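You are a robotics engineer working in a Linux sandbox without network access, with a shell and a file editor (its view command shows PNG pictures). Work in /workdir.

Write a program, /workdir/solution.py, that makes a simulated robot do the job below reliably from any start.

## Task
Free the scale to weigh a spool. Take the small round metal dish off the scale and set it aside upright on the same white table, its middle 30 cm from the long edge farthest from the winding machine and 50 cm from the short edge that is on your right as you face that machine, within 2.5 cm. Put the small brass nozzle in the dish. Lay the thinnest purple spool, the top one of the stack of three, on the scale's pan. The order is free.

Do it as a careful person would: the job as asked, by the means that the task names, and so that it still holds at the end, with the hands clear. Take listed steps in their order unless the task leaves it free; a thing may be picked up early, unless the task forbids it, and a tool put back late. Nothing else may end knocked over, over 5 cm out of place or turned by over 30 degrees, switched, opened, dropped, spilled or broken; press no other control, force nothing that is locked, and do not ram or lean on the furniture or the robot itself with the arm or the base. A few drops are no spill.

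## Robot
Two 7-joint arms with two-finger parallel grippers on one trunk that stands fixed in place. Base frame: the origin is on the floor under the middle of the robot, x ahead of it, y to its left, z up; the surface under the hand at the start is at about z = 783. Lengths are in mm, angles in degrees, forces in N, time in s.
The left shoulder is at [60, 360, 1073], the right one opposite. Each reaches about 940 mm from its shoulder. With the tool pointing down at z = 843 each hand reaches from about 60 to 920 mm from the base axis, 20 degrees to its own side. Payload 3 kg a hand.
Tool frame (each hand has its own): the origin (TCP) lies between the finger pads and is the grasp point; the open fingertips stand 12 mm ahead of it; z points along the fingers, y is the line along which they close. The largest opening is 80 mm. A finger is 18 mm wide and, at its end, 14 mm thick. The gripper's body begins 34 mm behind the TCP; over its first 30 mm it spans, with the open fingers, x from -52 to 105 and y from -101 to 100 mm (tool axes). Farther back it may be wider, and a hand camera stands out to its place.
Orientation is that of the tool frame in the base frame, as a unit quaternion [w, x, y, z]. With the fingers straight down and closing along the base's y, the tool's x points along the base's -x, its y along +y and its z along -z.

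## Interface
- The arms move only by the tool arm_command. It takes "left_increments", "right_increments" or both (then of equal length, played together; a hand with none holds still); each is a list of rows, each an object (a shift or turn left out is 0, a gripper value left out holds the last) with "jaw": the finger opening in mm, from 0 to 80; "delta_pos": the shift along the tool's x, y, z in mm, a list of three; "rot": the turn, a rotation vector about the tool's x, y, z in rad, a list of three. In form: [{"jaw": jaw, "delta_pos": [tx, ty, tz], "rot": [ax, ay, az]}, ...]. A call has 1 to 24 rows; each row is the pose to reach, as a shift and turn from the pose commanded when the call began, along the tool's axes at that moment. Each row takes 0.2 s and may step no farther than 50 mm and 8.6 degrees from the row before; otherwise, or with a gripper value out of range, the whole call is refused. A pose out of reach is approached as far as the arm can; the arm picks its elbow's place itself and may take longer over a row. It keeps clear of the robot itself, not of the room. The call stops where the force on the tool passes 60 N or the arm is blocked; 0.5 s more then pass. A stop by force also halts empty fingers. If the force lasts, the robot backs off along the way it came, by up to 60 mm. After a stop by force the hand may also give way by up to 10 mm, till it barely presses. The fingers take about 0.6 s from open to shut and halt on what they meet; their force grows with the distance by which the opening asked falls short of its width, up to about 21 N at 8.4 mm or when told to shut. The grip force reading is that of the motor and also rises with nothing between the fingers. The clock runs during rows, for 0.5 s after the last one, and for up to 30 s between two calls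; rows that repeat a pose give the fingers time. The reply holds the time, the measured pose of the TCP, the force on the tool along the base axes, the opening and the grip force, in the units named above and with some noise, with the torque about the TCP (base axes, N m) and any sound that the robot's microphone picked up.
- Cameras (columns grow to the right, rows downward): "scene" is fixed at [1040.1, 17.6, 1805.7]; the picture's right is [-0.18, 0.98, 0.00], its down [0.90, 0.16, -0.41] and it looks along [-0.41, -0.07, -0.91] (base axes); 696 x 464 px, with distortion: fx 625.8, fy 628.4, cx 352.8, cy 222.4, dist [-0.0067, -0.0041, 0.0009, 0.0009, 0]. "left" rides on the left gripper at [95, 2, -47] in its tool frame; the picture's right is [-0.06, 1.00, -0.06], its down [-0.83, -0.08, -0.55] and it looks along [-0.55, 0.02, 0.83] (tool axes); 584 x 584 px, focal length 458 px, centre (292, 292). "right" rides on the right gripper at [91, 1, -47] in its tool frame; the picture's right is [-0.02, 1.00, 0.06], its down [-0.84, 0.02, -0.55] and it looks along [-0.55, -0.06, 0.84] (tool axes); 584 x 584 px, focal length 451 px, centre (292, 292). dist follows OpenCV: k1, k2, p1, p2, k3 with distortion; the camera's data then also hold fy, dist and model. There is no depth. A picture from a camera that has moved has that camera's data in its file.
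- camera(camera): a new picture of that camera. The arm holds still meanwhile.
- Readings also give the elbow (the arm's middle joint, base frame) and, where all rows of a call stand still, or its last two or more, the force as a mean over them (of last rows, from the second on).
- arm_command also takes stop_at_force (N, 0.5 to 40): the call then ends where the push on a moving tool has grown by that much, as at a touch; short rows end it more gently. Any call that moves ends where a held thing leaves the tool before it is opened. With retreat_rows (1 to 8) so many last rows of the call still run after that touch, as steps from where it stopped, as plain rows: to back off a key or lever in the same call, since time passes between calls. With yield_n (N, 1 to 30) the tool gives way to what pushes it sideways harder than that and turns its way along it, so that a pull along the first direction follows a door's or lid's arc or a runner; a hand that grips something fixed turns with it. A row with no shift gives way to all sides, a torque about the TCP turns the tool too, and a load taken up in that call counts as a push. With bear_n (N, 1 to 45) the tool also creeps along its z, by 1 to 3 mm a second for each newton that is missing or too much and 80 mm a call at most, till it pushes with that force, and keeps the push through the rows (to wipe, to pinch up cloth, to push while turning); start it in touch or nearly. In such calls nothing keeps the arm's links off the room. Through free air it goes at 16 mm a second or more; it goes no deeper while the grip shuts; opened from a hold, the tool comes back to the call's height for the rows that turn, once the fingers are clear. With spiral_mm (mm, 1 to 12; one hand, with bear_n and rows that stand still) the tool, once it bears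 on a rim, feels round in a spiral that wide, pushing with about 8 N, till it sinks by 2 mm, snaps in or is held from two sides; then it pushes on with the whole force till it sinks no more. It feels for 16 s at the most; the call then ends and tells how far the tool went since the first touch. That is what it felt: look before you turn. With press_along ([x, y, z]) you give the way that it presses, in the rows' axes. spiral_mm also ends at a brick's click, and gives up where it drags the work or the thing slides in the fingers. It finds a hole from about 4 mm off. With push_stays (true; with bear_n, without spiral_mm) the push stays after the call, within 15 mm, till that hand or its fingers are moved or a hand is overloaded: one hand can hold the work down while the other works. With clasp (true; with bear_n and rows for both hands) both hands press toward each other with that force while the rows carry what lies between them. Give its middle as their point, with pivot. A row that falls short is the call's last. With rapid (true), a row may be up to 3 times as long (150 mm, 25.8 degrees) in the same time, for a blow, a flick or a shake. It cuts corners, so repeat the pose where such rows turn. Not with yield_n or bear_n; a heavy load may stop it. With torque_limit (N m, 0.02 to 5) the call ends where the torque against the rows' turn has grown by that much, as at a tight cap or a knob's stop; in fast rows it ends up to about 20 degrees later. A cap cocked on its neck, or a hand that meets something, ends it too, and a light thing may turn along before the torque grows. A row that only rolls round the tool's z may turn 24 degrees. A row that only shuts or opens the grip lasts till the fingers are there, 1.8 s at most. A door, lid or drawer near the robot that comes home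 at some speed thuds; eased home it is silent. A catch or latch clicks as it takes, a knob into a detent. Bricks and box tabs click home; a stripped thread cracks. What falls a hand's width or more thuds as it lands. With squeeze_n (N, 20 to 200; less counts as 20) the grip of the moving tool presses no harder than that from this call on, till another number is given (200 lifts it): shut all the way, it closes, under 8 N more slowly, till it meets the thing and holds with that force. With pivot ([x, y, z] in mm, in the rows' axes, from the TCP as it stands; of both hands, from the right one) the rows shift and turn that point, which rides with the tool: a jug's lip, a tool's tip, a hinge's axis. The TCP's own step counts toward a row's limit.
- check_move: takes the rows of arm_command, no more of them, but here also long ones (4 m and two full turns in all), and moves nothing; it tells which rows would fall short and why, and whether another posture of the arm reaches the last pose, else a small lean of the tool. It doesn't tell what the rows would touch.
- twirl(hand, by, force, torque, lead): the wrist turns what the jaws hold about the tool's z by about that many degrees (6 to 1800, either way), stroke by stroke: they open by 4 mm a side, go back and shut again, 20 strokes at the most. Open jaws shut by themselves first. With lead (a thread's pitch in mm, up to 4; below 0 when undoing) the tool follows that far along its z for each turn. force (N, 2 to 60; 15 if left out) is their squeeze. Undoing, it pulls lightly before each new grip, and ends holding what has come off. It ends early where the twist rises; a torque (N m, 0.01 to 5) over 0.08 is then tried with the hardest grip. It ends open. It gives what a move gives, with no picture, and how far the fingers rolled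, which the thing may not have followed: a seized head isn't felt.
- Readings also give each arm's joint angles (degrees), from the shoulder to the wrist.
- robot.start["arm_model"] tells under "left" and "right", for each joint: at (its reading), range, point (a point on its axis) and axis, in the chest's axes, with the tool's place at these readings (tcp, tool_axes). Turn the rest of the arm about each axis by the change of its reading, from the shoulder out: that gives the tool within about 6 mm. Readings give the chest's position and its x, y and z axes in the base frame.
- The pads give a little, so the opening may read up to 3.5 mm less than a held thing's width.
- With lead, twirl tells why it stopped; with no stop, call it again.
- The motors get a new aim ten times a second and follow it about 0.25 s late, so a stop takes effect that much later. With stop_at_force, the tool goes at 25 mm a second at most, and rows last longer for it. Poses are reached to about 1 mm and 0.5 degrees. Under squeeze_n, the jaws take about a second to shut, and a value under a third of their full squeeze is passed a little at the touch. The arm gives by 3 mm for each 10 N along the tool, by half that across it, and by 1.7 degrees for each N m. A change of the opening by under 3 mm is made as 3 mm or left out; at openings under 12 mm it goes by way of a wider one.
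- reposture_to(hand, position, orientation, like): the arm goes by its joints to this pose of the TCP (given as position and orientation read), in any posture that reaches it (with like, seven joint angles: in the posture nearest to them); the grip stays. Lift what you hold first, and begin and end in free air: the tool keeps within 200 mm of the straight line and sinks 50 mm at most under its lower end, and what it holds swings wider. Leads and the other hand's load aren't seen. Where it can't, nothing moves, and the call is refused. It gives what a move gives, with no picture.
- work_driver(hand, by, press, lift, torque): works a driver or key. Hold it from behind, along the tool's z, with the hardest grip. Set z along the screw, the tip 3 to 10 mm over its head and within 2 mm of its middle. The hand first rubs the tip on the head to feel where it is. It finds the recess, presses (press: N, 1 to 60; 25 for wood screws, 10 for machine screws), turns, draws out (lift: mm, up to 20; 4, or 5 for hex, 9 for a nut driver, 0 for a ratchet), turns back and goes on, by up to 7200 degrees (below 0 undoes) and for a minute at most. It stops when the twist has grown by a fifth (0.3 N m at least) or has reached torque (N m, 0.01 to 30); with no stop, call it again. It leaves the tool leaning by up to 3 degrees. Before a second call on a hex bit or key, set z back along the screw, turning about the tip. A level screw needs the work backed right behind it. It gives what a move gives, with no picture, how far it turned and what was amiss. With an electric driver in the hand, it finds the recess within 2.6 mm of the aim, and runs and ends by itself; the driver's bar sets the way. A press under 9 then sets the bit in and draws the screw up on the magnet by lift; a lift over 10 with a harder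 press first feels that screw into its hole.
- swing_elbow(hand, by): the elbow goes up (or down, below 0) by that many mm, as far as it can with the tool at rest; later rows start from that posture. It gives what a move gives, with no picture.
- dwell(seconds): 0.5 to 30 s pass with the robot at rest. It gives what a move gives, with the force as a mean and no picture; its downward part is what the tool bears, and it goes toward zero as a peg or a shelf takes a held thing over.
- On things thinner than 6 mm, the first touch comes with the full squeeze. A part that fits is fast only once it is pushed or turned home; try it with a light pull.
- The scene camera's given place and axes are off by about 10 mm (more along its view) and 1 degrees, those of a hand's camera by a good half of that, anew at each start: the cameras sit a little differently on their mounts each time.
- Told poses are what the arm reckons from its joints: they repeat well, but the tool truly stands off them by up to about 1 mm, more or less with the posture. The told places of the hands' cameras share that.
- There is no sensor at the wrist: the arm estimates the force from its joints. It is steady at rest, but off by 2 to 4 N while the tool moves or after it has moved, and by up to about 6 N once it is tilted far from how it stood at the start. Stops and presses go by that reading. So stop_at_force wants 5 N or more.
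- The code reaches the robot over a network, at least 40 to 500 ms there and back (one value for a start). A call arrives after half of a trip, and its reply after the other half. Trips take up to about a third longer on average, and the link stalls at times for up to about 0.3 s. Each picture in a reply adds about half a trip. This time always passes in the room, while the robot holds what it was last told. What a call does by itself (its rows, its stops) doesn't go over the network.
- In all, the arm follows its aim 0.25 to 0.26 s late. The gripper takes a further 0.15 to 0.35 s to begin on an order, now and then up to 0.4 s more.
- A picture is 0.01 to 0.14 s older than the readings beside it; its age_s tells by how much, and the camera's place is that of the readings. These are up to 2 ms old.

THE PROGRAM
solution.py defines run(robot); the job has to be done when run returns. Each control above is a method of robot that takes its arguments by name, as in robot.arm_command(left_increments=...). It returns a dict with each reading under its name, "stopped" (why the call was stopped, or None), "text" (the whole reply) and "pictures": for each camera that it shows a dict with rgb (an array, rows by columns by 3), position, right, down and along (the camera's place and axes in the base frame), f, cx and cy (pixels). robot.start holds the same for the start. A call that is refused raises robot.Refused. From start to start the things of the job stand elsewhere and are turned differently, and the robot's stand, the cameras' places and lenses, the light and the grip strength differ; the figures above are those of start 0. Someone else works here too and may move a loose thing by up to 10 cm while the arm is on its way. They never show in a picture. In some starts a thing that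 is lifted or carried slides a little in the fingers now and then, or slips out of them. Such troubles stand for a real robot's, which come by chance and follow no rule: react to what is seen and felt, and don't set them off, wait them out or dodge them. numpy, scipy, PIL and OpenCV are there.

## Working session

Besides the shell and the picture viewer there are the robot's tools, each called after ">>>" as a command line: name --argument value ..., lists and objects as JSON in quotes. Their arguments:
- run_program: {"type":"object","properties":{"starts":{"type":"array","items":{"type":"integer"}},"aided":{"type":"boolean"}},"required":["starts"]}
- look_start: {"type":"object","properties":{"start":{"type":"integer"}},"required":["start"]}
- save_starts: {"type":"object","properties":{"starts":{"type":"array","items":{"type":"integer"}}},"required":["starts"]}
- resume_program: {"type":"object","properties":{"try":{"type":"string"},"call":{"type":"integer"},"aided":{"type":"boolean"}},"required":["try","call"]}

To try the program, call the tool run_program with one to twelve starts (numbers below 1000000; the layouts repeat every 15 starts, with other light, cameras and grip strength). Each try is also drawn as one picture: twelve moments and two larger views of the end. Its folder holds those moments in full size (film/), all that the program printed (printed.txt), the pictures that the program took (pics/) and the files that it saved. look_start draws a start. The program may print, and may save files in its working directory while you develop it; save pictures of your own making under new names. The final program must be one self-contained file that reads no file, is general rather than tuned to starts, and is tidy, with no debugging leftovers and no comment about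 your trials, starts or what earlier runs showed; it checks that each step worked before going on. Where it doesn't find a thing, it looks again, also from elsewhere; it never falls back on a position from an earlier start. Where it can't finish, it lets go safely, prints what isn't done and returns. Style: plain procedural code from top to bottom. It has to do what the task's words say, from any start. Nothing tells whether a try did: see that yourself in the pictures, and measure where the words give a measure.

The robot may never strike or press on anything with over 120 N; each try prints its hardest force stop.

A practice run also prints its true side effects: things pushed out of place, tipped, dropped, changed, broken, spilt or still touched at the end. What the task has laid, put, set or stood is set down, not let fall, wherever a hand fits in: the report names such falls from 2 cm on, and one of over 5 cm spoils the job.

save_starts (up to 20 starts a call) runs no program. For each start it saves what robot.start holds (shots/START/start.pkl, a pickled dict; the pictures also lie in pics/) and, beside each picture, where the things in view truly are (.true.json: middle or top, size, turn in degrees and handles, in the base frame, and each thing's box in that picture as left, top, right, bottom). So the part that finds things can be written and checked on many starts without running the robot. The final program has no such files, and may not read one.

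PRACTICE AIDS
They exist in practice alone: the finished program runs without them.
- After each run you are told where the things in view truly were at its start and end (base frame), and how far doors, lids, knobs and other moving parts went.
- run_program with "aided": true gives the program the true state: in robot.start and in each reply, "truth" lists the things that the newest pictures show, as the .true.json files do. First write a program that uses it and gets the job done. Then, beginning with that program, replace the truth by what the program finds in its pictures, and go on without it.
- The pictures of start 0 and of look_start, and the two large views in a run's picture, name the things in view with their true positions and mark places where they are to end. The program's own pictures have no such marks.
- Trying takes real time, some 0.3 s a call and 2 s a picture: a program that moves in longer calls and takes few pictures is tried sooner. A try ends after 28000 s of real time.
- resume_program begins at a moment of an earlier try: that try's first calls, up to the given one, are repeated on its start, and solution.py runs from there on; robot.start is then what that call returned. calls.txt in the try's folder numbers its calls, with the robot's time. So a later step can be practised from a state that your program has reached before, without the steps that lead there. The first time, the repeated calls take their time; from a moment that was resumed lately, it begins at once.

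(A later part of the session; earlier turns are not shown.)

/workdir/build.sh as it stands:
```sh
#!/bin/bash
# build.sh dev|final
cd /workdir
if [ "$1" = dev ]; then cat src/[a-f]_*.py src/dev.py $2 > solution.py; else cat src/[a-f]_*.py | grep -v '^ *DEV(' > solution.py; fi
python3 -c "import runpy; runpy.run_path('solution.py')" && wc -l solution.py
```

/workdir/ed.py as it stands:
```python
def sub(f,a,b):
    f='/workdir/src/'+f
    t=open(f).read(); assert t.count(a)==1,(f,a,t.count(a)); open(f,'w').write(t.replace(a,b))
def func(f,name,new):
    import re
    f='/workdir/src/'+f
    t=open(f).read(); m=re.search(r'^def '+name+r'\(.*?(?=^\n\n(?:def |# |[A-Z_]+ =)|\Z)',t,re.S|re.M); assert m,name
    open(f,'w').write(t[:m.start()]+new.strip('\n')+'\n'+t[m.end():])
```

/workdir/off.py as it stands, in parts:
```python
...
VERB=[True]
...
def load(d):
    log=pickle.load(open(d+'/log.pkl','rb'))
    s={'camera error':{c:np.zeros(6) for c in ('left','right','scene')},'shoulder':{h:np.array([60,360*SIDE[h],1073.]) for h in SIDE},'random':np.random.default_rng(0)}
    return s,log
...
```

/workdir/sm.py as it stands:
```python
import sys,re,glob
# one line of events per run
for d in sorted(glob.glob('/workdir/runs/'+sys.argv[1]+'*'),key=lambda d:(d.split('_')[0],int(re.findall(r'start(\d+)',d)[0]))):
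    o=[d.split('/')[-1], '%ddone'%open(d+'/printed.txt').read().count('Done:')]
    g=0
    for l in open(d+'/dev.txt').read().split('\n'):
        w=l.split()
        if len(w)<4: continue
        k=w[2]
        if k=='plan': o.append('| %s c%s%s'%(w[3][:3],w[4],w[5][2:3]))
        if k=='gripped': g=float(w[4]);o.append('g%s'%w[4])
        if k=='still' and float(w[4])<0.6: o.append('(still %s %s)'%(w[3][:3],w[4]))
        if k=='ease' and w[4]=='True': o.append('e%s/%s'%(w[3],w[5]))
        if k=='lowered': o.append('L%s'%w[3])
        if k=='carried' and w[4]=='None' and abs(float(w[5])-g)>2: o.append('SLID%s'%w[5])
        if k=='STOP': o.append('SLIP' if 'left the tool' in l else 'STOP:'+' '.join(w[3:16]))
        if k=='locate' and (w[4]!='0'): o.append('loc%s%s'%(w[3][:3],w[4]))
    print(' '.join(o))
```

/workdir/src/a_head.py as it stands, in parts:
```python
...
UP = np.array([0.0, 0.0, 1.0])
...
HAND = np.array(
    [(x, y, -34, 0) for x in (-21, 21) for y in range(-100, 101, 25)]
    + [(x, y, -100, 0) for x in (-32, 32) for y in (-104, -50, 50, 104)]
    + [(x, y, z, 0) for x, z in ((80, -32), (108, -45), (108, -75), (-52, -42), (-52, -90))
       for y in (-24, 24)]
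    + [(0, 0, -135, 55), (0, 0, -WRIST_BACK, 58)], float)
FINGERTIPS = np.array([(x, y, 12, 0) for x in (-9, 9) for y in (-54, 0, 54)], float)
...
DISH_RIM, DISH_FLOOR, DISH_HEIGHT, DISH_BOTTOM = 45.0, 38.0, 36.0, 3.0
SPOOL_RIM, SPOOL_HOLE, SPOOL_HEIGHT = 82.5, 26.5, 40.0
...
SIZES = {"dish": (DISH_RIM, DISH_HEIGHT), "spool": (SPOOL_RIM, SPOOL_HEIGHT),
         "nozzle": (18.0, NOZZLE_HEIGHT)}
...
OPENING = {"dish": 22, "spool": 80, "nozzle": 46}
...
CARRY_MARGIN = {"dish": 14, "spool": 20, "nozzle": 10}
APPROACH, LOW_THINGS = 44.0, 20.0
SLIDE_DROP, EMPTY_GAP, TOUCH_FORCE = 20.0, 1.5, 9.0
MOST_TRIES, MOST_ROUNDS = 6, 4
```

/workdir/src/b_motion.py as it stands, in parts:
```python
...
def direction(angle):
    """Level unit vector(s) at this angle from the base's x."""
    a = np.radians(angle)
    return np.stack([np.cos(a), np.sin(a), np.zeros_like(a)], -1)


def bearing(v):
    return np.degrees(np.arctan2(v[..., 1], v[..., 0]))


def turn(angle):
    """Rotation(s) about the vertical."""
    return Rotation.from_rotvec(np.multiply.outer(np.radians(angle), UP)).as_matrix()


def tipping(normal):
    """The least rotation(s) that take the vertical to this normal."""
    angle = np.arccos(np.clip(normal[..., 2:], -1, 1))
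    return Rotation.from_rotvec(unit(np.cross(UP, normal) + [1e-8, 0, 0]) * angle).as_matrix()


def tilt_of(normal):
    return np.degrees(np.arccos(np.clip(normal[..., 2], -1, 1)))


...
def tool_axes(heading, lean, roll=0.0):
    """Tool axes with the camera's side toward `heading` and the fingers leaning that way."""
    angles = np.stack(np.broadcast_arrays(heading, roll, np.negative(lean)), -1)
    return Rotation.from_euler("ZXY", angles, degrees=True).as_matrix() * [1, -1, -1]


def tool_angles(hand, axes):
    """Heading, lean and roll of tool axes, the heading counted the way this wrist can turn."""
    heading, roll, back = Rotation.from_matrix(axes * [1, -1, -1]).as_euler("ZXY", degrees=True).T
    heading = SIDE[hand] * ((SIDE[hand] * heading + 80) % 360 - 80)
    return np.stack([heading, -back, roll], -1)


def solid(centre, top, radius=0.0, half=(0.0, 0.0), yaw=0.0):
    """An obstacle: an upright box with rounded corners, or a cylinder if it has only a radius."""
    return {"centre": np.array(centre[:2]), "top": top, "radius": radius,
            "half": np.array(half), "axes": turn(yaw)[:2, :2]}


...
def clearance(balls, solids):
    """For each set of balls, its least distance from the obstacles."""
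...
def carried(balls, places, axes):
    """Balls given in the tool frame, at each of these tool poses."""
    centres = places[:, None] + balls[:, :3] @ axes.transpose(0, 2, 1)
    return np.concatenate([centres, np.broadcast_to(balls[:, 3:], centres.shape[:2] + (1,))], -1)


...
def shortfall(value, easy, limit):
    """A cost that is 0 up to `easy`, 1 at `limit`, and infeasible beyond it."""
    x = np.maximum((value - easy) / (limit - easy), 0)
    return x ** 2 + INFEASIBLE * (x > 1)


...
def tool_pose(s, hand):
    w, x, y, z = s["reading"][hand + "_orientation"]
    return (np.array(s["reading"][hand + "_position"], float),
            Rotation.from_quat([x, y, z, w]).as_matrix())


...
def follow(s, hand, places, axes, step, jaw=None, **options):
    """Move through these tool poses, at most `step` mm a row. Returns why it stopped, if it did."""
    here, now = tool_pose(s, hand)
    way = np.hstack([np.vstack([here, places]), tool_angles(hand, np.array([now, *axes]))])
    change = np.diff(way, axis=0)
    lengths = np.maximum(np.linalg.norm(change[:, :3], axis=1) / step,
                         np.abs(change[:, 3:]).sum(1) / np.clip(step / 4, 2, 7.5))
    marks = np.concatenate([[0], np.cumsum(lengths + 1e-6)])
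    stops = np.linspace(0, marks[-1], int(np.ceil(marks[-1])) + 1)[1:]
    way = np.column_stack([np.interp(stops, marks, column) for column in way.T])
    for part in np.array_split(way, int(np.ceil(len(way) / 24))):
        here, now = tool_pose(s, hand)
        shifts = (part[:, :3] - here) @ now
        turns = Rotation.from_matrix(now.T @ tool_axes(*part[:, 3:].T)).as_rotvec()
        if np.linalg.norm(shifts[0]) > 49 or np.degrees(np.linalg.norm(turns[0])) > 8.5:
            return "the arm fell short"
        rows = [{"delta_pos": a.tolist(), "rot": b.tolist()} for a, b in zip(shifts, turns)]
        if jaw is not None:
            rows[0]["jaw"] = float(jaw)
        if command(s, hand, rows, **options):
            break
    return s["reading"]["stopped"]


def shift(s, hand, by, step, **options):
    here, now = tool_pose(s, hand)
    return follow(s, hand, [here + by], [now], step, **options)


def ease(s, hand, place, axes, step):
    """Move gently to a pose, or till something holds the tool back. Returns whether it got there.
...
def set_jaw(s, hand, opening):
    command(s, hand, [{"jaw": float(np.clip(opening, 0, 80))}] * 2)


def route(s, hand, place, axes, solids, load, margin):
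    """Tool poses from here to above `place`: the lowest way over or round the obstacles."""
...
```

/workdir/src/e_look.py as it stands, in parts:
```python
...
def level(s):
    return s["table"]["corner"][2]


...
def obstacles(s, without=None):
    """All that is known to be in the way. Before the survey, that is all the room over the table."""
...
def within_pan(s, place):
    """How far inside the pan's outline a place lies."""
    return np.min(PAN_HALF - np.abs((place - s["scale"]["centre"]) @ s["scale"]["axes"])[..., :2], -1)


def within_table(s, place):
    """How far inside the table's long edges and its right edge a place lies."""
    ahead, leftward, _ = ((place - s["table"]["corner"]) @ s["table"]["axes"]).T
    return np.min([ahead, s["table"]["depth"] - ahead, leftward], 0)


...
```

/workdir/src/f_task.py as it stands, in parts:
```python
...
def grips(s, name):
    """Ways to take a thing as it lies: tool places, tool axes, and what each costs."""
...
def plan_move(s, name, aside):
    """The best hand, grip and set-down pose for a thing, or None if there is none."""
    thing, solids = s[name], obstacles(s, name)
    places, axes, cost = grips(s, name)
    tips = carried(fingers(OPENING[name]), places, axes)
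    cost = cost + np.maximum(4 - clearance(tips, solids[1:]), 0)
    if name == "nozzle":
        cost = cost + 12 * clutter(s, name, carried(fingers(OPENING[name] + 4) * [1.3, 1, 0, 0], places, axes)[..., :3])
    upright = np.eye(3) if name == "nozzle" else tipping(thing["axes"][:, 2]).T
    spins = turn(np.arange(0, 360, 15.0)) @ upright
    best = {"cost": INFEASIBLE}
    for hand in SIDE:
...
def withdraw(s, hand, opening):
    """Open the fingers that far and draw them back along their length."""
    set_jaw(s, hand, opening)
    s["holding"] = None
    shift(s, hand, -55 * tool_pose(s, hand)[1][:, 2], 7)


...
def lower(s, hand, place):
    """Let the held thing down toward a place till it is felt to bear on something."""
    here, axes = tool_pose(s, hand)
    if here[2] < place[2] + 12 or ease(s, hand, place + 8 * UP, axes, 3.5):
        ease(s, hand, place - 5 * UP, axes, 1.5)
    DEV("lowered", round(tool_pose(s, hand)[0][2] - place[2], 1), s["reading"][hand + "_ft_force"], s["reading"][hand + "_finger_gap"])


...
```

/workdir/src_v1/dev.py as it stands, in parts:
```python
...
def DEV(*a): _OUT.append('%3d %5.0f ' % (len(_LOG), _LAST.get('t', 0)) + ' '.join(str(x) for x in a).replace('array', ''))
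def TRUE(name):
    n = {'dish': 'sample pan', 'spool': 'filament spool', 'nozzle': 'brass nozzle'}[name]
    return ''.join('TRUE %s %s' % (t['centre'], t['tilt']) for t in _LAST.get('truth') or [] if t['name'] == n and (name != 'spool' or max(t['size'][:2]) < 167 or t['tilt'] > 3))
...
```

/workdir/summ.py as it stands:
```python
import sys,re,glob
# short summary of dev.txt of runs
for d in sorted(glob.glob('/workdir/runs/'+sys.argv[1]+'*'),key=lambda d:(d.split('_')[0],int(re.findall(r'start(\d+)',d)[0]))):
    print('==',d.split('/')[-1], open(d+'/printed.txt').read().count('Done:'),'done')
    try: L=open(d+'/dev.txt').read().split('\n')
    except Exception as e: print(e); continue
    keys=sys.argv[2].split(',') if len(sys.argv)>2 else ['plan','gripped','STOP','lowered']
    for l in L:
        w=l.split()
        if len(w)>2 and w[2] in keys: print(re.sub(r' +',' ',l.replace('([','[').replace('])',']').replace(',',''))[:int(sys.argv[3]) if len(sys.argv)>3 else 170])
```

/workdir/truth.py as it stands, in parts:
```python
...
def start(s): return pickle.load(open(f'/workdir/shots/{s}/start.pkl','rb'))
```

View /tmp/m.png

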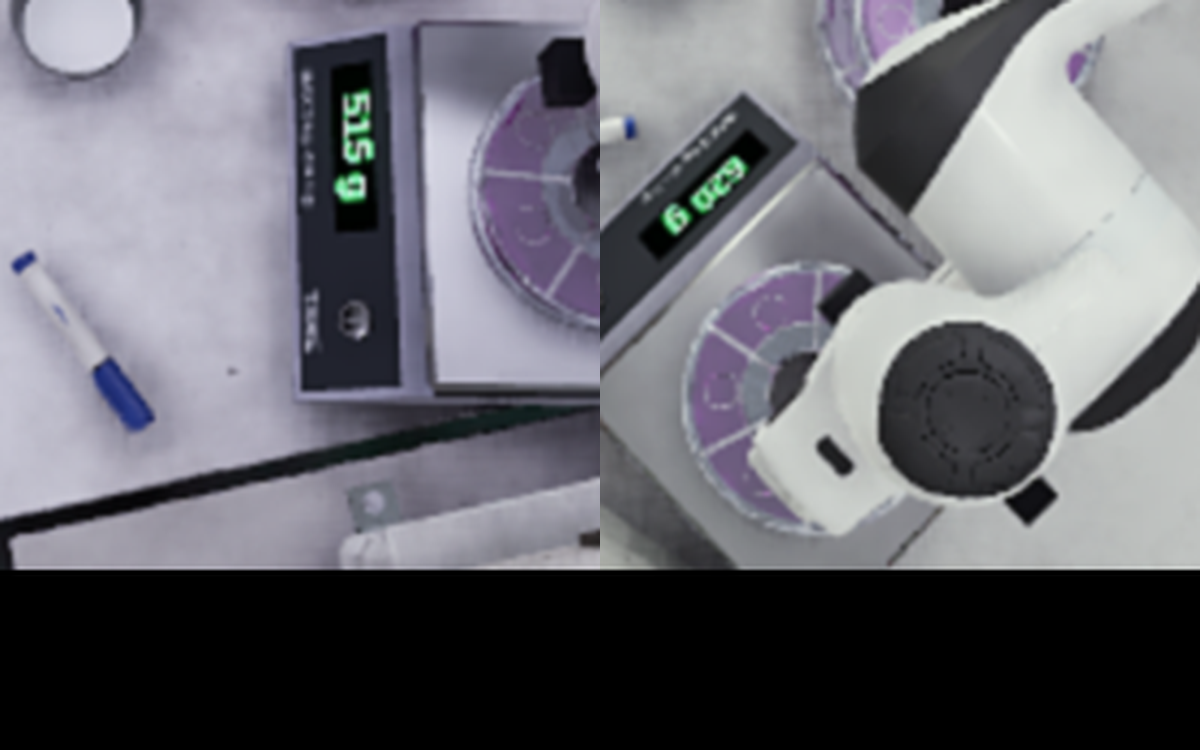

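```bash
cd /workdir && python3 - <<'E'
from ed import *
func('b_motion.py','ease','''
def ease(s, hand, place, axes, step, near=0.0):
    """Move gently to a pose, or till the tool touches something. Returns whether it got there.

    The force reading is rough, so a stop farther than `near` from the pose has to come twice.
    """
    left = np.inf
    for _ in range(4):
        stopped = follow(s, hand, [place], [axes], step, stop_at_force=TOUCH_FORCE)
        before, left = left, np.linalg.norm(place - tool_pose(s, hand)[0])
        DEV("ease", round(left, 1), bool(stopped), "")
        if not stopped or left < near or left > before - 2:
            break
    return left < 4
''')
sub('f_task.py','ease(s, hand, place - 5 * UP, axes, 1.5)','ease(s, hand, place - 5 * UP, axes, 1.5, near=10)')
sub('a_head.py','20.0, 1.5, 9.0','20.0, 1.5, 8.0')
sub('b_motion.py','''def shift(s, hand, by, step, **options):
    here, now = tool_pose(s, hand)
    return follow(s, hand, [here + by], [now], step, **options)


''','')
sub('f_task.py','''    shift(s, hand, -55 * tool_pose(s, hand)[1][:, 2], 7)''','''    here, now = tool_pose(s, hand)
    follow(s, hand, [here - 55 * now[:, 2]], [now], 7)''')
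E
cat > x_drop.py <<'E'

# practice only: let go of a thing part of the way, once, to try the recovery
_carry, _DONE = carry, set()
def carry(s, hand, name, load, place, axes):
    if name in _WHAT and name not in _DONE:
        _DONE.add(name)
        u = (s['robot'].start['pictures']['scene']['position'][0] * 7.31) % 1
        share = _WHAT[name][0] + u * (_WHAT[name][1] - _WHAT[name][0])
        solids = obstacles(s, name) + [solid((0, 0), level(s) + LOW_THINGS, 5000)]
        places, turns = route(s, hand, place, axes, solids, load, CARRY_MARGIN[name])
        n = max(int(share * 41), 1)
        follow(s, hand, places[:1], turns[:1], 6); follow(s, hand, places[:n], turns[:n], 16)
        if name == 'nozzle':
            h, a = tool_pose(s, hand); t = tool_angles(hand, a)
            follow(s, hand, [h], [tool_axes(t[0], t[1] + 50)], 16)
        DEV('STOP', 'TESTDROP', name, round(share, 2))
        set_jaw(s, hand, OPENING[name])
        s['reading']['stopped'] = 'left the tool'
        return False
    return _carry(s, hand, name, load, place, axes)
E
(cat x_drop.py; echo "_WHAT={'spool':(0.3,0.62),'nozzle':(0,0.3)}") > /tmp/x.py; ./build.sh dev /tmp/x.py
```

```text
1234 solution.py
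```

>>> run_program --starts '[0,2,5,7,10]' --aided true

```text
start 0: the program ran to its end; ended at 252 s after 132 calls; force stops 0; side effects: none; picture: runs/013_start0/film.png
truly, at the start (base frame, mm): sample pan middle [811.0, 167.0, 889.0], turned 130.0 degrees; weighing table top top [672.0, 60.0, 783.0], turned -88.0 degrees; brass nozzle middle [869.0, -293.0, 800.0], turned 30.0 degrees; filament spool middle [585.0, 140.0, 919.0], turned -22.0 degrees; counting scale pan top [880.0, 203.0, 871.0], turned -13.0 degrees; filament spool middle [585.0, 144.0, 874.0], turned -84.0 degrees; filament spool middle [590.0, 141.0, 816.0], turned -97.0 degrees; work order middle [554.0, 461.0, 783.0], its own corners [[438.0, 516.0, 783.0], [463.0, 371.0, 783.0], [670.0, 406.0, 783.0], [645.0, 552.0, 784.0]], 100% lying open; cleaning rag middle [535.0, -152.0, 784.0], its own corners [[444.0, -55.0, 784.0], [481.0, -269.0, 784.0], [620.0, -248.0, 784.0], [583.0, -34.0, 784.0]], 100% lying open
truly, at the end (base frame, mm): sample pan middle [669.0, -84.0, 801.0], turned 130.0 degrees; weighing table top top [672.0, 60.0, 783.0], turned -88.0 degrees; brass nozzle middle [676.0, -86.0, 804.0], turned 29.0 degrees; filament spool middle [882.0, 202.0, 891.0], turned -16.0 degrees; counting scale pan top [880.0, 203.0, 871.0], turned -13.0 degrees; work order middle [554.0, 461.0, 783.0], its own corners [[438.0, 516.0, 783.0], [463.0, 371.0, 783.0], [670.0, 406.0, 783.0], [645.0, 552.0, 784.0]], 100% lying open; filament spool middle [642.0, -438.0, 816.0], turned -88.0 degrees
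truly, parts that move: counting scale tare key slides from 0 (shut) to 2 (open) mm: -0 at the start, -0 to -0 on the way, -0 at the end
Done: the dish set aside at its spot on the table
Done: the top spool laid on the scale's pan
Done: the nozzle put in the dish

start 2: the program ran to its end; ended at 253 s after 133 calls; force stops 0; side effects: none; picture: runs/013_start2/film.png
truly, at the start (base frame, mm): sample pan middle [804.0, 18.0, 894.0], turned -118.0 degrees; weighing table top top [648.0, -73.0, 789.0], turned -97.0 degrees; brass nozzle middle [780.0, -360.0, 806.0], turned -34.0 degrees; filament spool middle [592.0, 14.0, 925.0], turned -77.0 degrees; counting scale pan top [873.0, 49.0, 877.0], turned -21.0 degrees; filament spool middle [589.0, 14.0, 880.0], turned -143.0 degrees; filament spool middle [583.0, 12.0, 822.0], turned -87.0 degrees; work order middle [592.0, 342.0, 789.0], its own corners [[485.0, 414.0, 789.0], [488.0, 266.0, 789.0], [698.0, 270.0, 789.0], [695.0, 418.0, 790.0]], 100% lying open; counting scale middle [860.0, 15.0, 833.0], turned -21.0 degrees
truly, at the end (base frame, mm): sample pan middle [626.0, -213.0, 806.0], turned -119.0 degrees; weighing table top top [648.0, -73.0, 789.0], turned -97.0 degrees; brass nozzle middle [623.0, -215.0, 809.0], turned -36.0 degrees; filament spool middle [871.0, 46.0, 897.0], turned -78.0 degrees; counting scale pan top [873.0, 49.0, 877.0], turned -21.0 degrees; filament spool middle [544.0, -560.0, 822.0], turned -97.0 degrees; work order middle [592.0, 342.0, 789.0], its own corners [[485.0, 414.0, 789.0], [488.0, 266.0, 789.0], [698.0, 270.0, 789.0], [695.0, 418.0, 790.0]], 100% lying open
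truly, parts that move: counting scale tare key slides from 0 (shut) to 2 (open) mm: -0 at the start, -0 to -0 on the way, -0 at the end
Done: the dish set aside at its spot on the table
Done: the top spool laid on the scale's pan
Done: the nozzle put in the dish

start 5: the program ran to its end; ended at 284 s after 156 calls; force stops 0; side effects: none; picture: runs/013_start5/film.png
truly, at the start (base frame, mm): sample pan middle [799.0, 237.0, 892.0], turned 24.0 degrees; weighing table top top [635.0, 31.0, 786.0], turned -85.0 degrees; brass nozzle middle [814.0, -410.0, 803.0], turned -54.0 degrees; filament spool middle [561.0, 103.0, 922.0], turned 151.0 degrees; counting scale pan top [818.0, 177.0, 874.0], turned -7.0 degrees; filament spool middle [554.0, 102.0, 877.0], turned 132.0 degrees; marker pen middle [781.0, -144.0, 795.0], turned -71.0 degrees; cleaning rag middle [512.0, -189.0, 787.0], its own corners [[414.0, -98.0, 787.0], [465.0, -309.0, 787.0], [602.0, -279.0, 787.0], [551.0, -68.0, 787.0]], 100% lying open; filament spool middle [543.0, 97.0, 819.0], turned -92.0 degrees; filament spool middle [636.0, -467.0, 819.0], turned -85.0 degrees; counting scale tare key middle [869.0, 20.0, 839.0], slid to -0.0 (shut 0.0, open 2.0)
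truly, at the end (base frame, mm): sample pan middle [643.0, -113.0, 804.0], turned 25.0 degrees; weighing table top top [635.0, 31.0, 786.0], turned -85.0 degrees; brass nozzle middle [641.0, -115.0, 807.0], turned -83.0 degrees; filament spool middle [807.0, 174.0, 894.0], turned 139.0 degrees; counting scale pan top [818.0, 177.0, 874.0], turned -7.0 degrees; work order middle [492.0, 425.0, 786.0], its own corners [[373.0, 472.0, 786.0], [407.0, 328.0, 786.0], [612.0, 377.0, 786.0], [578.0, 521.0, 787.0]], 100% lying open; filament spool middle [636.0, -467.0, 819.0], turned -85.0 degrees
truly, parts that move: counting scale tare key slides from 0 (shut) to 2 (open) mm: -0 at the start, -0 to -0 on the way, -0 at the end; line fifteen winder length dial turns from 0 (shut) to 100 (open) degrees: 100 at the start, 100 to 100 on the way, 100 at the end; line fifteen winder clamp lever turns from 0 (shut) to 70 (open) degrees: 0 at the start, 0 to 0 on the way, 0 at the end
Done: the dish set aside at its spot on the table
Done: the top spool laid on the scale's pan
Done: the nozzle put in the dish

start 7: the program ran to its end; ended at 404 s after 237 calls; force stops 0; side effects: none; picture: runs/013_start7/film.png
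truly, at the start (base frame, mm): sample pan middle [901.0, 170.0, 878.0], turned -117.0 degrees; weighing table top top [649.0, 57.0, 772.0], turned -90.0 degrees; brass nozzle middle [861.0, -216.0, 789.0], turned -132.0 degrees; filament spool middle [567.0, 121.0, 908.0], turned -40.0 degrees; counting scale pan top [843.0, 189.0, 860.0], turned -16.0 degrees; filament spool middle [565.0, 120.0, 863.0], turned 80.0 degrees; filament spool middle [567.0, 126.0, 805.0], turned -93.0 degrees; work order middle [541.0, 462.0, 772.0], its own corners [[426.0, 519.0, 772.0], [448.0, 373.0, 772.0], [656.0, 404.0, 772.0], [634.0, 550.0, 773.0]], 100% lying open; cleaning rag middle [508.0, -151.0, 773.0], its own corners [[419.0, -52.0, 773.0], [452.0, -267.0, 773.0], [591.0, -249.0, 773.0], [558.0, -34.0, 773.0]], 100% lying open
truly, at the end (base frame, mm): sample pan middle [645.0, -89.0, 790.0], turned -70.0 degrees; weighing table top top [649.0, 57.0, 772.0], turned -90.0 degrees; brass nozzle middle [925.0, -307.0, 788.0], turned 11.0 degrees; filament spool middle [846.0, 184.0, 880.0], turned -50.0 degrees; counting scale pan top [843.0, 189.0, 860.0], turned -16.0 degrees; filament spool middle [608.0, -439.0, 805.0], turned -90.0 degrees; work order middle [541.0, 462.0, 772.0], its own corners [[426.0, 519.0, 772.0], [448.0, 373.0, 772.0], [656.0, 404.0, 772.0], [634.0, 550.0, 773.0]], 100% lying open
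truly, parts that move: counting scale tare key slides from 0 (shut) to 2 (open) mm: -0 at the start, -0 to -0 on the way, -0 at the end; line fifteen winder clamp lever turns from 0 (shut) to 70 (open) degrees: 0 at the start, 0 to 0 on the way, 0 at the end; line fifteen winder reset button slides from 0 (shut) to 4 (open) mm: -0 at the start, -0 to -0 on the way, -0 at the end; line fifteen winder spindle turns from 0 (shut) to 360 (open) degrees: 0 at the start, 0 to 0 on the way, 0 at the end
Done: the dish set aside at its spot on the table
Done: the top spool laid on the scale's pan
Not done: the nozzle put in the dish

start 10: the program ran to its end; ended at 269 s after 147 calls; force stops 0; side effects: none; picture: runs/013_start10/film.png
truly, at the start (base frame, mm): sample pan middle [833.0, 139.0, 891.0], turned 2.0 degrees; weighing table top top [709.0, -33.0, 786.0], turned -94.0 degrees; brass nozzle middle [905.0, -278.0, 802.0], turned -131.0 degrees; filament spool middle [614.0, 36.0, 921.0], turned 98.0 degrees; counting scale pan top [875.0, 96.0, 873.0], turned -14.0 degrees; filament spool middle [610.0, 36.0, 876.0], turned -165.0 degrees; work order middle [630.0, 378.0, 786.0], its own corners [[520.0, 444.0, 786.0], [531.0, 296.0, 786.0], [740.0, 312.0, 786.0], [729.0, 460.0, 787.0]], 100% lying open; cleaning rag middle [553.0, -231.0, 786.0], its own corners [[472.0, -126.0, 786.0], [489.0, -342.0, 786.0], [629.0, -334.0, 786.0], [611.0, -118.0, 786.0]], 100% lying open; filament spool middle [618.0, 40.0, 818.0], turned -108.0 degrees
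truly, at the end (base frame, mm): sample pan middle [696.0, -181.0, 803.0], turned -30.0 degrees; weighing table top top [709.0, -33.0, 786.0], turned -94.0 degrees; brass nozzle middle [699.0, -186.0, 805.0], turned 53.0 degrees; filament spool middle [876.0, 98.0, 893.0], turned 100.0 degrees; counting scale pan top [875.0, 96.0, 873.0], turned -14.0 degrees; filament spool middle [633.0, -525.0, 818.0], turned -94.0 degrees; work order middle [630.0, 378.0, 786.0], its own corners [[520.0, 444.0, 786.0], [531.0, 296.0, 786.0], [740.0, 312.0, 786.0], [729.0, 460.0, 787.0]], 100% lying open
truly, parts that move: counting scale tare key slides from 0 (shut) to 2 (open) mm: -0 at the start, -0 to -0 on the way, -0 at the end
Done: the dish set aside at its spot on the table
Done: the top spool laid on the scale's pan
Done: the nozzle put in the dish
```

```bash
cd /workdir && sed -i "s#o.append('e%s/%s'%(w\[3\],w\[5\]))#o.append('e%s'%w[3])#; s#' '.join(w\[3:16\])#' '.join(w[3:12])#" sm.py; python3 sm.py 013; for k in 0 2 5 7 10; do python3 summ.py 013_start$k STOP,locate 130 | grep -A1 TESTDROP | grep locate; done; python3 summ.py 013_start7 STOP,locate,plan,still 150 | grep nozzle | head -12
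```

```text
013_start0 3done | dis c0.0l g3.6 L-1.7 | spo c0.03l g56.7 STOP:TESTDROP spool 0.34 | spo c0.02l g54.6 e5.7 L0.7 | noz c1.32r g31.4 STOP:TESTDROP nozzle 0.04 | noz c2.37r g31.1 e5.6 L0.5
013_start2 3done | dis c0.5r g4.4 e5.1 L0.0 | spo c1.84l g58.0 STOP:TESTDROP spool 0.52 | spo c0.82l g58.0 e6.5 L1.2 | noz c0.71r g31.2 STOP:TESTDROP nozzle 0.21 | noz c0.91r g31.2 e5.6 L0.6
013_start5 3done | dis c0.0l (still dis 0.09) locdis1 | dis c0.0l g3.4 e6.3 L1.3 | spo c0.0l g57.2 STOP:TESTDROP spool 0.49 | spo c0.0l g57.7 SLID55.1 e15.7 e15.9 L23.8 | noz c1.45r g31.2 STOP:TESTDROP nozzle 0.18 | noz c3.86r g30.9 SLIP | noz c2.14r g31.2 e6.0 L1.0
013_start7 2done | dis c0.39l g3.1 e4.9 L-0.3 | spo c0.0l g56.3 STOP:TESTDROP spool 0.35 | spo c0.0l g57.4 e9.0 L4.0 | noz c1.98r g31.1 SLIP STOP:TESTDROP nozzle 0.05 | noz c3.75r (still noz 0.0) locnoz1 | noz c1000.0l | noz c1000.0l | noz c1000.0l | noz c1000.0l | noz c1000.0l | noz c1000.0l | noz c1000.0l | noz c1000.0l | noz c1000.0l | noz c1000.0l | noz c1000.0l | noz c1000.0l | noz c1000.0l | noz c1000.0l | noz c1000.0l | noz c1000.0l | noz c1000.0l | noz c1000.0l | noz c1000.0l | noz c1000.0l | noz c1000.0l | noz c1000.0l
013_start10 3done | dis c1.14l g3.8 L-1.6 | spo c0.59l g57.7 STOP:TESTDROP spool 0.46 | spo c0.6l g57.1 L-3.3 | noz c3.39r g31.0 STOP:carry stopped in row 10 (right hand): the arm STOP:TESTDROP nozzle 0.15 | noz c40.2r g31.3 e4.4 L-0.6 | noz c0.35r g30.7 e4.6 L-0.4
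 25 122 locate spool 0 ([695.9 167.9 931.3] 0.77 15 1.007) TRUE [689.0 164.0 913.0] 16
 33 194 locate nozzle 0 ([ 889.3 -307. 790.2] 0.58 0 0.956) TRUE [889.0 -308.0 800.0] 0
 25 124 locate spool 0 ([739. 32.2 929.9] 0.83 13 0.993) TRUE [735.0 31.0 913.0] 12
 33 201 locate nozzle 0 ([ 751. -361. 795.1] 0.74 0 0.988) TRUE [751.0 -361.0 806.0] 0
 30 135 locate spool 0 ([689.4 140.9 930.6] 0.84 14 0.981) TRUE [685.0 140.0 911.0] 12
 38 207 locate nozzle 0 ([ 775.7 -393. 791.9] 0.76 0 0.988) TRUE [776.0 -393.0 803.0] 0
 25 129 locate spool 0 ([668.1 155.9 921.8] 0.83 18 0.983) TRUE [664.0 154.0 902.0] 16
 33 208 locate nozzle 0 ([ 874.3 -219.3 785.3] 0.97 90 0.995) TRUE [880.0 -224.0 788.0] 90
 25 108 locate spool 0 ([739. 67. 926.8] 0.84 15 0.995) TRUE [733.0 66.0 912.0] 13
 33 186 locate nozzle 0 ([ 927.9 -256.8 798.2] 0.77 90 0.975) TRUE [932.0 -260.0 802.0] 90
 30 180 locate nozzle 0 ([ 860.7 -217.2 778.3] 0.8 0 0.965) TRUE [861.0 -216.0 789.0] 0
 30 180 plan nozzle 1.98 ('right' [ 859.3 -216.9 786.7] [-12. 10. 0.] [645.8 -89.7 789.7] [-12. 10. 0.])
 31 186 still nozzle 0.94 [-1. 0.7 0. ] TRUE [861.0 -216.0 789.0] 0
 31 198 STOP TESTDROP nozzle 0.05
 33 208 locate nozzle 0 ([ 874.3 -219.3 785.3] 0.97 90 0.995) TRUE [880.0 -224.0 788.0] 90
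 33 208 plan nozzle 3.75 ('right' [ 873.3 -218.4 790.2] [-40.1 15. 0. ] [646.8 -91.5 793.2] [-40.1 15. 0. ])
 34 214 still nozzle 0.0 [ 0. 0. -7.] TRUE [925.0 -307.0 788.0] 90
 36 221 locate nozzle 0 ([ 922.8 -301. 785.3] 0.84 90 0.976) TRUE [925.0 -307.0 788.0] 90
 38 226 locate nozzle 1 ([ 923.8 -300. 785.3] 0.78 90 0.98) TRUE [925.0 -307.0 788.0] 90
 38 226 plan nozzle 1000.0 False
 40 231 locate nozzle 0 ([ 923.5 -300.4 785.3] 0.8 90 0.981) TRUE [925.0 -307.0 788.0] 90
 40 231 plan nozzle 1000.0 False
```

```bash
cd /workdir && cat > t4.py <<'E'
from off import *
import off
VERB[0]=False
off.clutter=lambda s,name,points: np.zeros(points.shape[:-2])
def first(log,tag): return pickle.loads(pickle.dumps([p for p in log if p['tag']==tag][0]['state']))
def job(d):
    rng=np.random.default_rng(1)
    log=pickle.load(open(d+'/log.pkl','rb'));out=[]
    for name,tilt,R in (('dish',0,100),('nozzle',0,100),('nozzle',0,160),('nozzle',90,130)):
        s=first(log,'still_there:'+name);c0=s[name]['centre'].copy();bad=[];two=0;n=0
        while n<30:
            c=c0+direction(rng.uniform(0,360))*R*rng.uniform(0.5,1)
            if name=='dish':
                if within_pan(s,c)<15: continue
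            elif within_table(s,c)<15 or clearance(np.array([[[*c,0]]]),obstacles(s,name)[1:])[0]<22: continue
            n+=1;s[name]['centre']=c
            if name=='nozzle': s[name]['axes']=turn(rng.uniform(0,360))@Rotation.from_euler('x',tilt,degrees=True).as_matrix();c[2]=level(s)+(14 if tilt else 7)
            p=plan_move(s,name,False)
            if p is None: bad.append('%d,%d/%d'%(c[0],c[1],clearance(np.array([[[*c,0]]]),obstacles(s,name)[1:])[0]))
            elif p['cost']>30: two+=1
        out.append('%s%d: bad %d two %d %s'%(name[:3],tilt,len(bad),two,' '.join(bad[:2])))
    return d[9:]+' '+' | '.join(out)
if __name__=='__main__':
    from multiprocessing import Pool
    print(os.cpu_count())
    for l in Pool(4).map(job,sorted(glob.glob('runs/01[01]_*'))): print(l)
E
time OMP_NUM_THREADS=1 python3 t4.py
```

```text
2
start0 dis0: bad 0 two 0  | noz0: bad 1 two 8 962,-318/76 | noz0: bad 1 two 2 954,-281/83 | noz90: bad 8 two 4 952,-343/87 798,-360/69
start1 dis0: bad 0 two 0  | noz0: bad 0 two 0  | noz0: bad 0 two 0  | noz90: bad 1 two 3 596,-330/43
start4 dis0: bad 6 two 1 925,5/35 956,27/35 | noz0: bad 0 two 0  | noz0: bad 0 two 0  | noz90: bad 5 two 2 664,-479/24 660,-463/34
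start10 dis0: bad 0 two 0  | noz0: bad 4 two 5 979,-319/67 972,-243/79 | noz0: bad 3 two 8 927,-154/45 982,-308/65 | noz90: bad 11 two 5 889,-178/77 942,-336/103
start11 dis0: bad 0 two 0  | noz0: bad 0 two 0  | noz0: bad 0 two 0  | noz90: bad 2 two 3 692,-590/59 865,-586/67
start12 dis0: bad 1 two 0 955,108/36 | noz0: bad 0 two 1  | noz0: bad 1 two 6 946,-178/72 | noz90: bad 2 two 3 950,-207/68 932,-220/86
start13 dis0: bad 0 two 0  | noz0: bad 1 two 0 813,-349/49 | noz0: bad 4 two 5 812,-394/38 946,-295/114 | noz90: bad 6 two 3 931,-291/129 868,-195/181
start14 dis0: bad 3 two 0 958,55/36 927,24/36 | noz0: bad 0 two 2  | noz0: bad 1 two 5 939,-544/73 | noz90: bad 6 two 5 757,-437/52 942,-458/72
start2 dis0: bad 0 two 0  | noz0: bad 0 two 0  | noz0: bad 0 two 0  | noz90: bad 0 two 2 
start3 dis0: bad 1 two 0 938,44/35 | noz0: bad 0 two 0  | noz0: bad 0 two 0  | noz90: bad 1 two 2 625,-380/48
start5 dis0: bad 0 two 0  | noz0: bad 0 two 0  | noz0: bad 1 two 6 965,-452/69 | noz90: bad 5 two 3 712,-335/49 914,-372/112
start6 dis0: bad 2 two 0 955,115/36 967,127/36 | noz0: bad 0 two 0  | noz0: bad 3 two 2 958,-402/102 968,-433/91 | noz90: bad 7 two 4 922,-416/138 716,-317/46
start7 dis0: bad 0 two 0  | noz0: bad 0 two 10  | noz0: bad 0 two 7  | noz90: bad 8 two 1 843,-117/107 878,-145/124
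start8 dis0: bad 0 two 0  | noz0: bad 2 two 10 955,-198/89 959,-227/87 | noz0: bad 7 two 3 920,-60/107 973,-212/72 | noz90: bad 15 two 4 891,-121/146 936,-268/114
start9 dis0: bad 0 two 0  | noz0: bad 0 two 0  | noz0: bad 0 two 0  | noz90: bad 2 two 0 717,-438/90 708,-471/63
real	2m23.994s
user	4m31.211s
sys	0m5.655s
```

```bash
cd /workdir && cat > moves.py <<'E'
import glob,re,numpy as np,sys
for d in sorted(glob.glob('runs/0*/dev.txt')):
    if d[5:8]<sys.argv[1]: continue
    last={}
    for l in open(d):
        m=re.search(r'(locate|still) (\w+) .*TRUE \[([^\]]*)\]',l)
        if 'gripped' in l: last.pop(l.split()[3],None)
        if m:
            c=np.array(eval(m.group(3)));n=m.group(2)
            if n in last and np.linalg.norm(c-last[n])>8:
                r=lambda p:min(np.hypot(p[0]-60,p[1]-y) for y in (360,-360))
                print(d[5:-8],m.group(1),n,last[n][:2],c[:2],'d=%d'%np.linalg.norm(c-last[n]),'reach %d->%d'%(r(last[n]),r(c)),'base %d->%d'%(np.hypot(*last[n][:2]),np.hypot(*c[:2])))
            last[n]=c
E
python3 moves.py 009
```

```text
009_start0 still nozzle [ 869. -293.] [ 777. -266.] d=95 reach 811->723 base 917->821
010_start1 still dish [911. 211.] [855. 203.] d=56 reach 863->810 base 935->878
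011_start12 still nozzle [ 830. -257.] [ 846. -327.] d=71 reach 776->786 base 868->906
011_start5 locate dish [ 643. -115.] [616. -60.] d=61 reach 632->631 base 653->618
011_start8 still nozzle [ 872. -212.] [ 886. -154.] d=59 reach 825->851 base 897->899
012_start15 still dish [811. 167.] [904. 202.] d=99 reach 775->858 base 828->926
012_start18 still dish [854.  65.] [903. 136.] d=86 reach 847->872 base 856->913
013_start5 still dish [799. 237.] [771. 190.] d=54 reach 749->731 base 833->794
013_start7 still nozzle [ 880. -224.] [ 925. -307.] d=94 reach 831->866 base 908->974
```

```bash
cd /workdir && python3 - <<'E'
from ed import *
func('f_task.py','grips','''
def combinations(*choices):
    """Every combination of the choices, as one array for each of them."""
    return np.array(list(itertools.product(*choices)), float).T


def nozzle_grips(s):
    """Ways to take the nozzle by its hexagon: tool places, tool axes, and what each costs."""
    centre, normal = s["nozzle"]["centre"], s["nozzle"]["axes"][:, 2]
    askew, lean = combinations(range(0, 360, 15), range(-25, 56, 5))
    if tilt_of(normal) < 45:
        heading, cost = bearing(s["nozzle"]["axes"][:, 0]) + askew, 0.2 * (askew % 60 > 0)
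    else:
        heading, cost = bearing(normal) + askew, 12 * np.sin(np.radians(askew)) ** 2
        cost = cost + 30 * (np.abs(np.sin(np.radians(2 * askew))) > 0.6)
    axes = tool_axes(heading, lean)
    height = level(s) + TIP_CLEARANCE - (FINGERTIPS[:, :3] @ axes[:, 2].T).min(0)
    places = centre + axes[:, :, 2] * ((height - centre[2]) / axes[:, 2, 2])[:, None]
    return places, axes, cost + np.abs(lean - 5) / 30


def wall_grips(s, name):
    """Ways to take the dish by its wall, or the spool between its hole and its rim."""
    thing = s[name]
    if name == "dish":
        radius, taper = DISH_RIM - 0.5, (DISH_RIM - DISH_FLOOR) / DISH_HEIGHT
        depths, leans = (13, 8, 3), (-15, 0, 8, 16, 22, 28, 34, 40, 45, 50)
    else:
        radius, taper = (SPOOL_RIM + SPOOL_HOLE) / 2, 0.0
        depths, leans = (18, 9), range(-18, 25, 6)
    heading, side, lean, depth = combinations(range(0, 360, 15), (1, -1), leans, depths)
    axes = tool_axes(heading, lean, -side * np.degrees(np.arctan(taper)))
    outward = side * (radius * thing["size"] - taper * depth)
    places = outward[:, None] * direction(heading + 90) - depth[:, None] * UP
    over_top = clearance(carried(HAND, places, axes), [solid((0, 0), 0, SIZES[name][0])])
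    cost = np.abs(lean) / 30 + (depths[0] - depth) / 8 + shortfall(over_top, 8, 2)
    tipped = tipping(thing["axes"][:, 2])
    return thing["centre"] + places @ tipped.T, tipped @ axes, cost
''')
sub('f_task.py','places, axes, cost = grips(s, name)','places, axes, cost = nozzle_grips(s) if name == "nozzle" else wall_grips(s, name)')
sub('a_head.py','APPROACH, LOW_THINGS = 44.0, 20.0','APPROACH, LOW_THINGS, TIP_CLEARANCE = 44.0, 20.0, 2.0')
E
sed -i "s/Pool(4)/Pool(2)/" t4.py; time OMP_NUM_THREADS=1 python3 t4.py
```

```text
2
start0 dis0: bad 0 two 0  | noz0: bad 1 two 8 962,-318/76 | noz0: bad 0 two 3  | noz90: bad 1 two 8 972,-317/66
start1 dis0: bad 0 two 0  | noz0: bad 0 two 0  | noz0: bad 0 two 0  | noz90: bad 0 two 0 
start4 dis0: bad 4 two 2 956,27/35 949,35/35 | noz0: bad 0 two 0  | noz0: bad 0 two 0  | noz90: bad 0 two 0 
start10 dis0: bad 0 two 0  | noz0: bad 5 two 4 939,-183/71 979,-319/67 | noz0: bad 3 two 8 927,-154/45 982,-308/65 | noz90: bad 5 two 8 972,-257/77 932,-165/54
start11 dis0: bad 0 two 0  | noz0: bad 0 two 0  | noz0: bad 0 two 0  | noz90: bad 0 two 0 
start12 dis0: bad 0 two 0  | noz0: bad 0 two 1  | noz0: bad 1 two 6 946,-178/72 | noz90: bad 2 two 4 950,-207/68 945,-220/73
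start13 dis0: bad 0 two 0  | noz0: bad 0 two 0  | noz0: bad 4 two 5 812,-394/38 946,-295/114 | noz90: bad 0 two 6 
start14 dis0: bad 3 two 0 958,55/36 927,24/36 | noz0: bad 0 two 2  | noz0: bad 1 two 5 939,-544/73 | noz90: bad 0 two 7 
start2 dis0: bad 0 two 0  | noz0: bad 0 two 0  | noz0: bad 0 two 0  | noz90: bad 0 two 0 
start3 dis0: bad 1 two 0 938,44/35 | noz0: bad 0 two 0  | noz0: bad 0 two 0  | noz90: bad 0 two 0 
start5 dis0: bad 0 two 0  | noz0: bad 0 two 0  | noz0: bad 1 two 5 965,-452/69 | noz90: bad 0 two 2 
start6 dis0: bad 1 two 0 967,127/36 | noz0: bad 0 two 0  | noz0: bad 3 two 2 958,-402/102 968,-433/91 | noz90: bad 0 two 4 
start7 dis0: bad 0 two 0  | noz0: bad 0 two 9  | noz0: bad 0 two 7  | noz90: bad 1 two 4 937,-160/66
start8 dis0: bad 0 two 0  | noz0: bad 2 two 10 955,-198/89 959,-227/87 | noz0: bad 6 two 4 920,-60/107 973,-212/72 | noz90: bad 9 two 7 983,-237/65 933,-145/107
start9 dis0: bad 0 two 0  | noz0: bad 0 two 0  | noz0: bad 0 two 0  | noz90: bad 0 two 0 
real	3m40.994s
user	6m54.621s
sys	0m7.876s
```

```bash
cd /workdir && python3 - <<'E'
from ed import *
sub('f_task.py','askew, lean = combinations(range(0, 360, 15), range(-25, 56, 5))','askew, lean, short = combinations(range(0, 360, 15), range(-25, 56, 5), (4, 11))')
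sub('f_task.py','''    height = level(s) + TIP_CLEARANCE - (FINGERTIPS[:, :3] @ axes[:, 2].T).min(0)
    places = centre + axes[:, :, 2] * ((height - centre[2]) / axes[:, 2, 2])[:, None]
    return places, axes, cost + np.abs(lean - 5) / 30
''','''    places = centre - short[:, None] * axes[:, :, 2]
    places[:, 2] = level(s) + TIP_CLEARANCE - (FINGERTIPS[:, :3] @ axes[:, 2].T).min(0)
    return places, axes, cost + np.abs(lean - 5) / 30 + short / 20
''')
E
(cat x_drop.py; echo "_WHAT={'dish':(0.25,0.75)}") > /tmp/x.py; ./build.sh dev /tmp/x.py
```

```text
1248 solution.py
```

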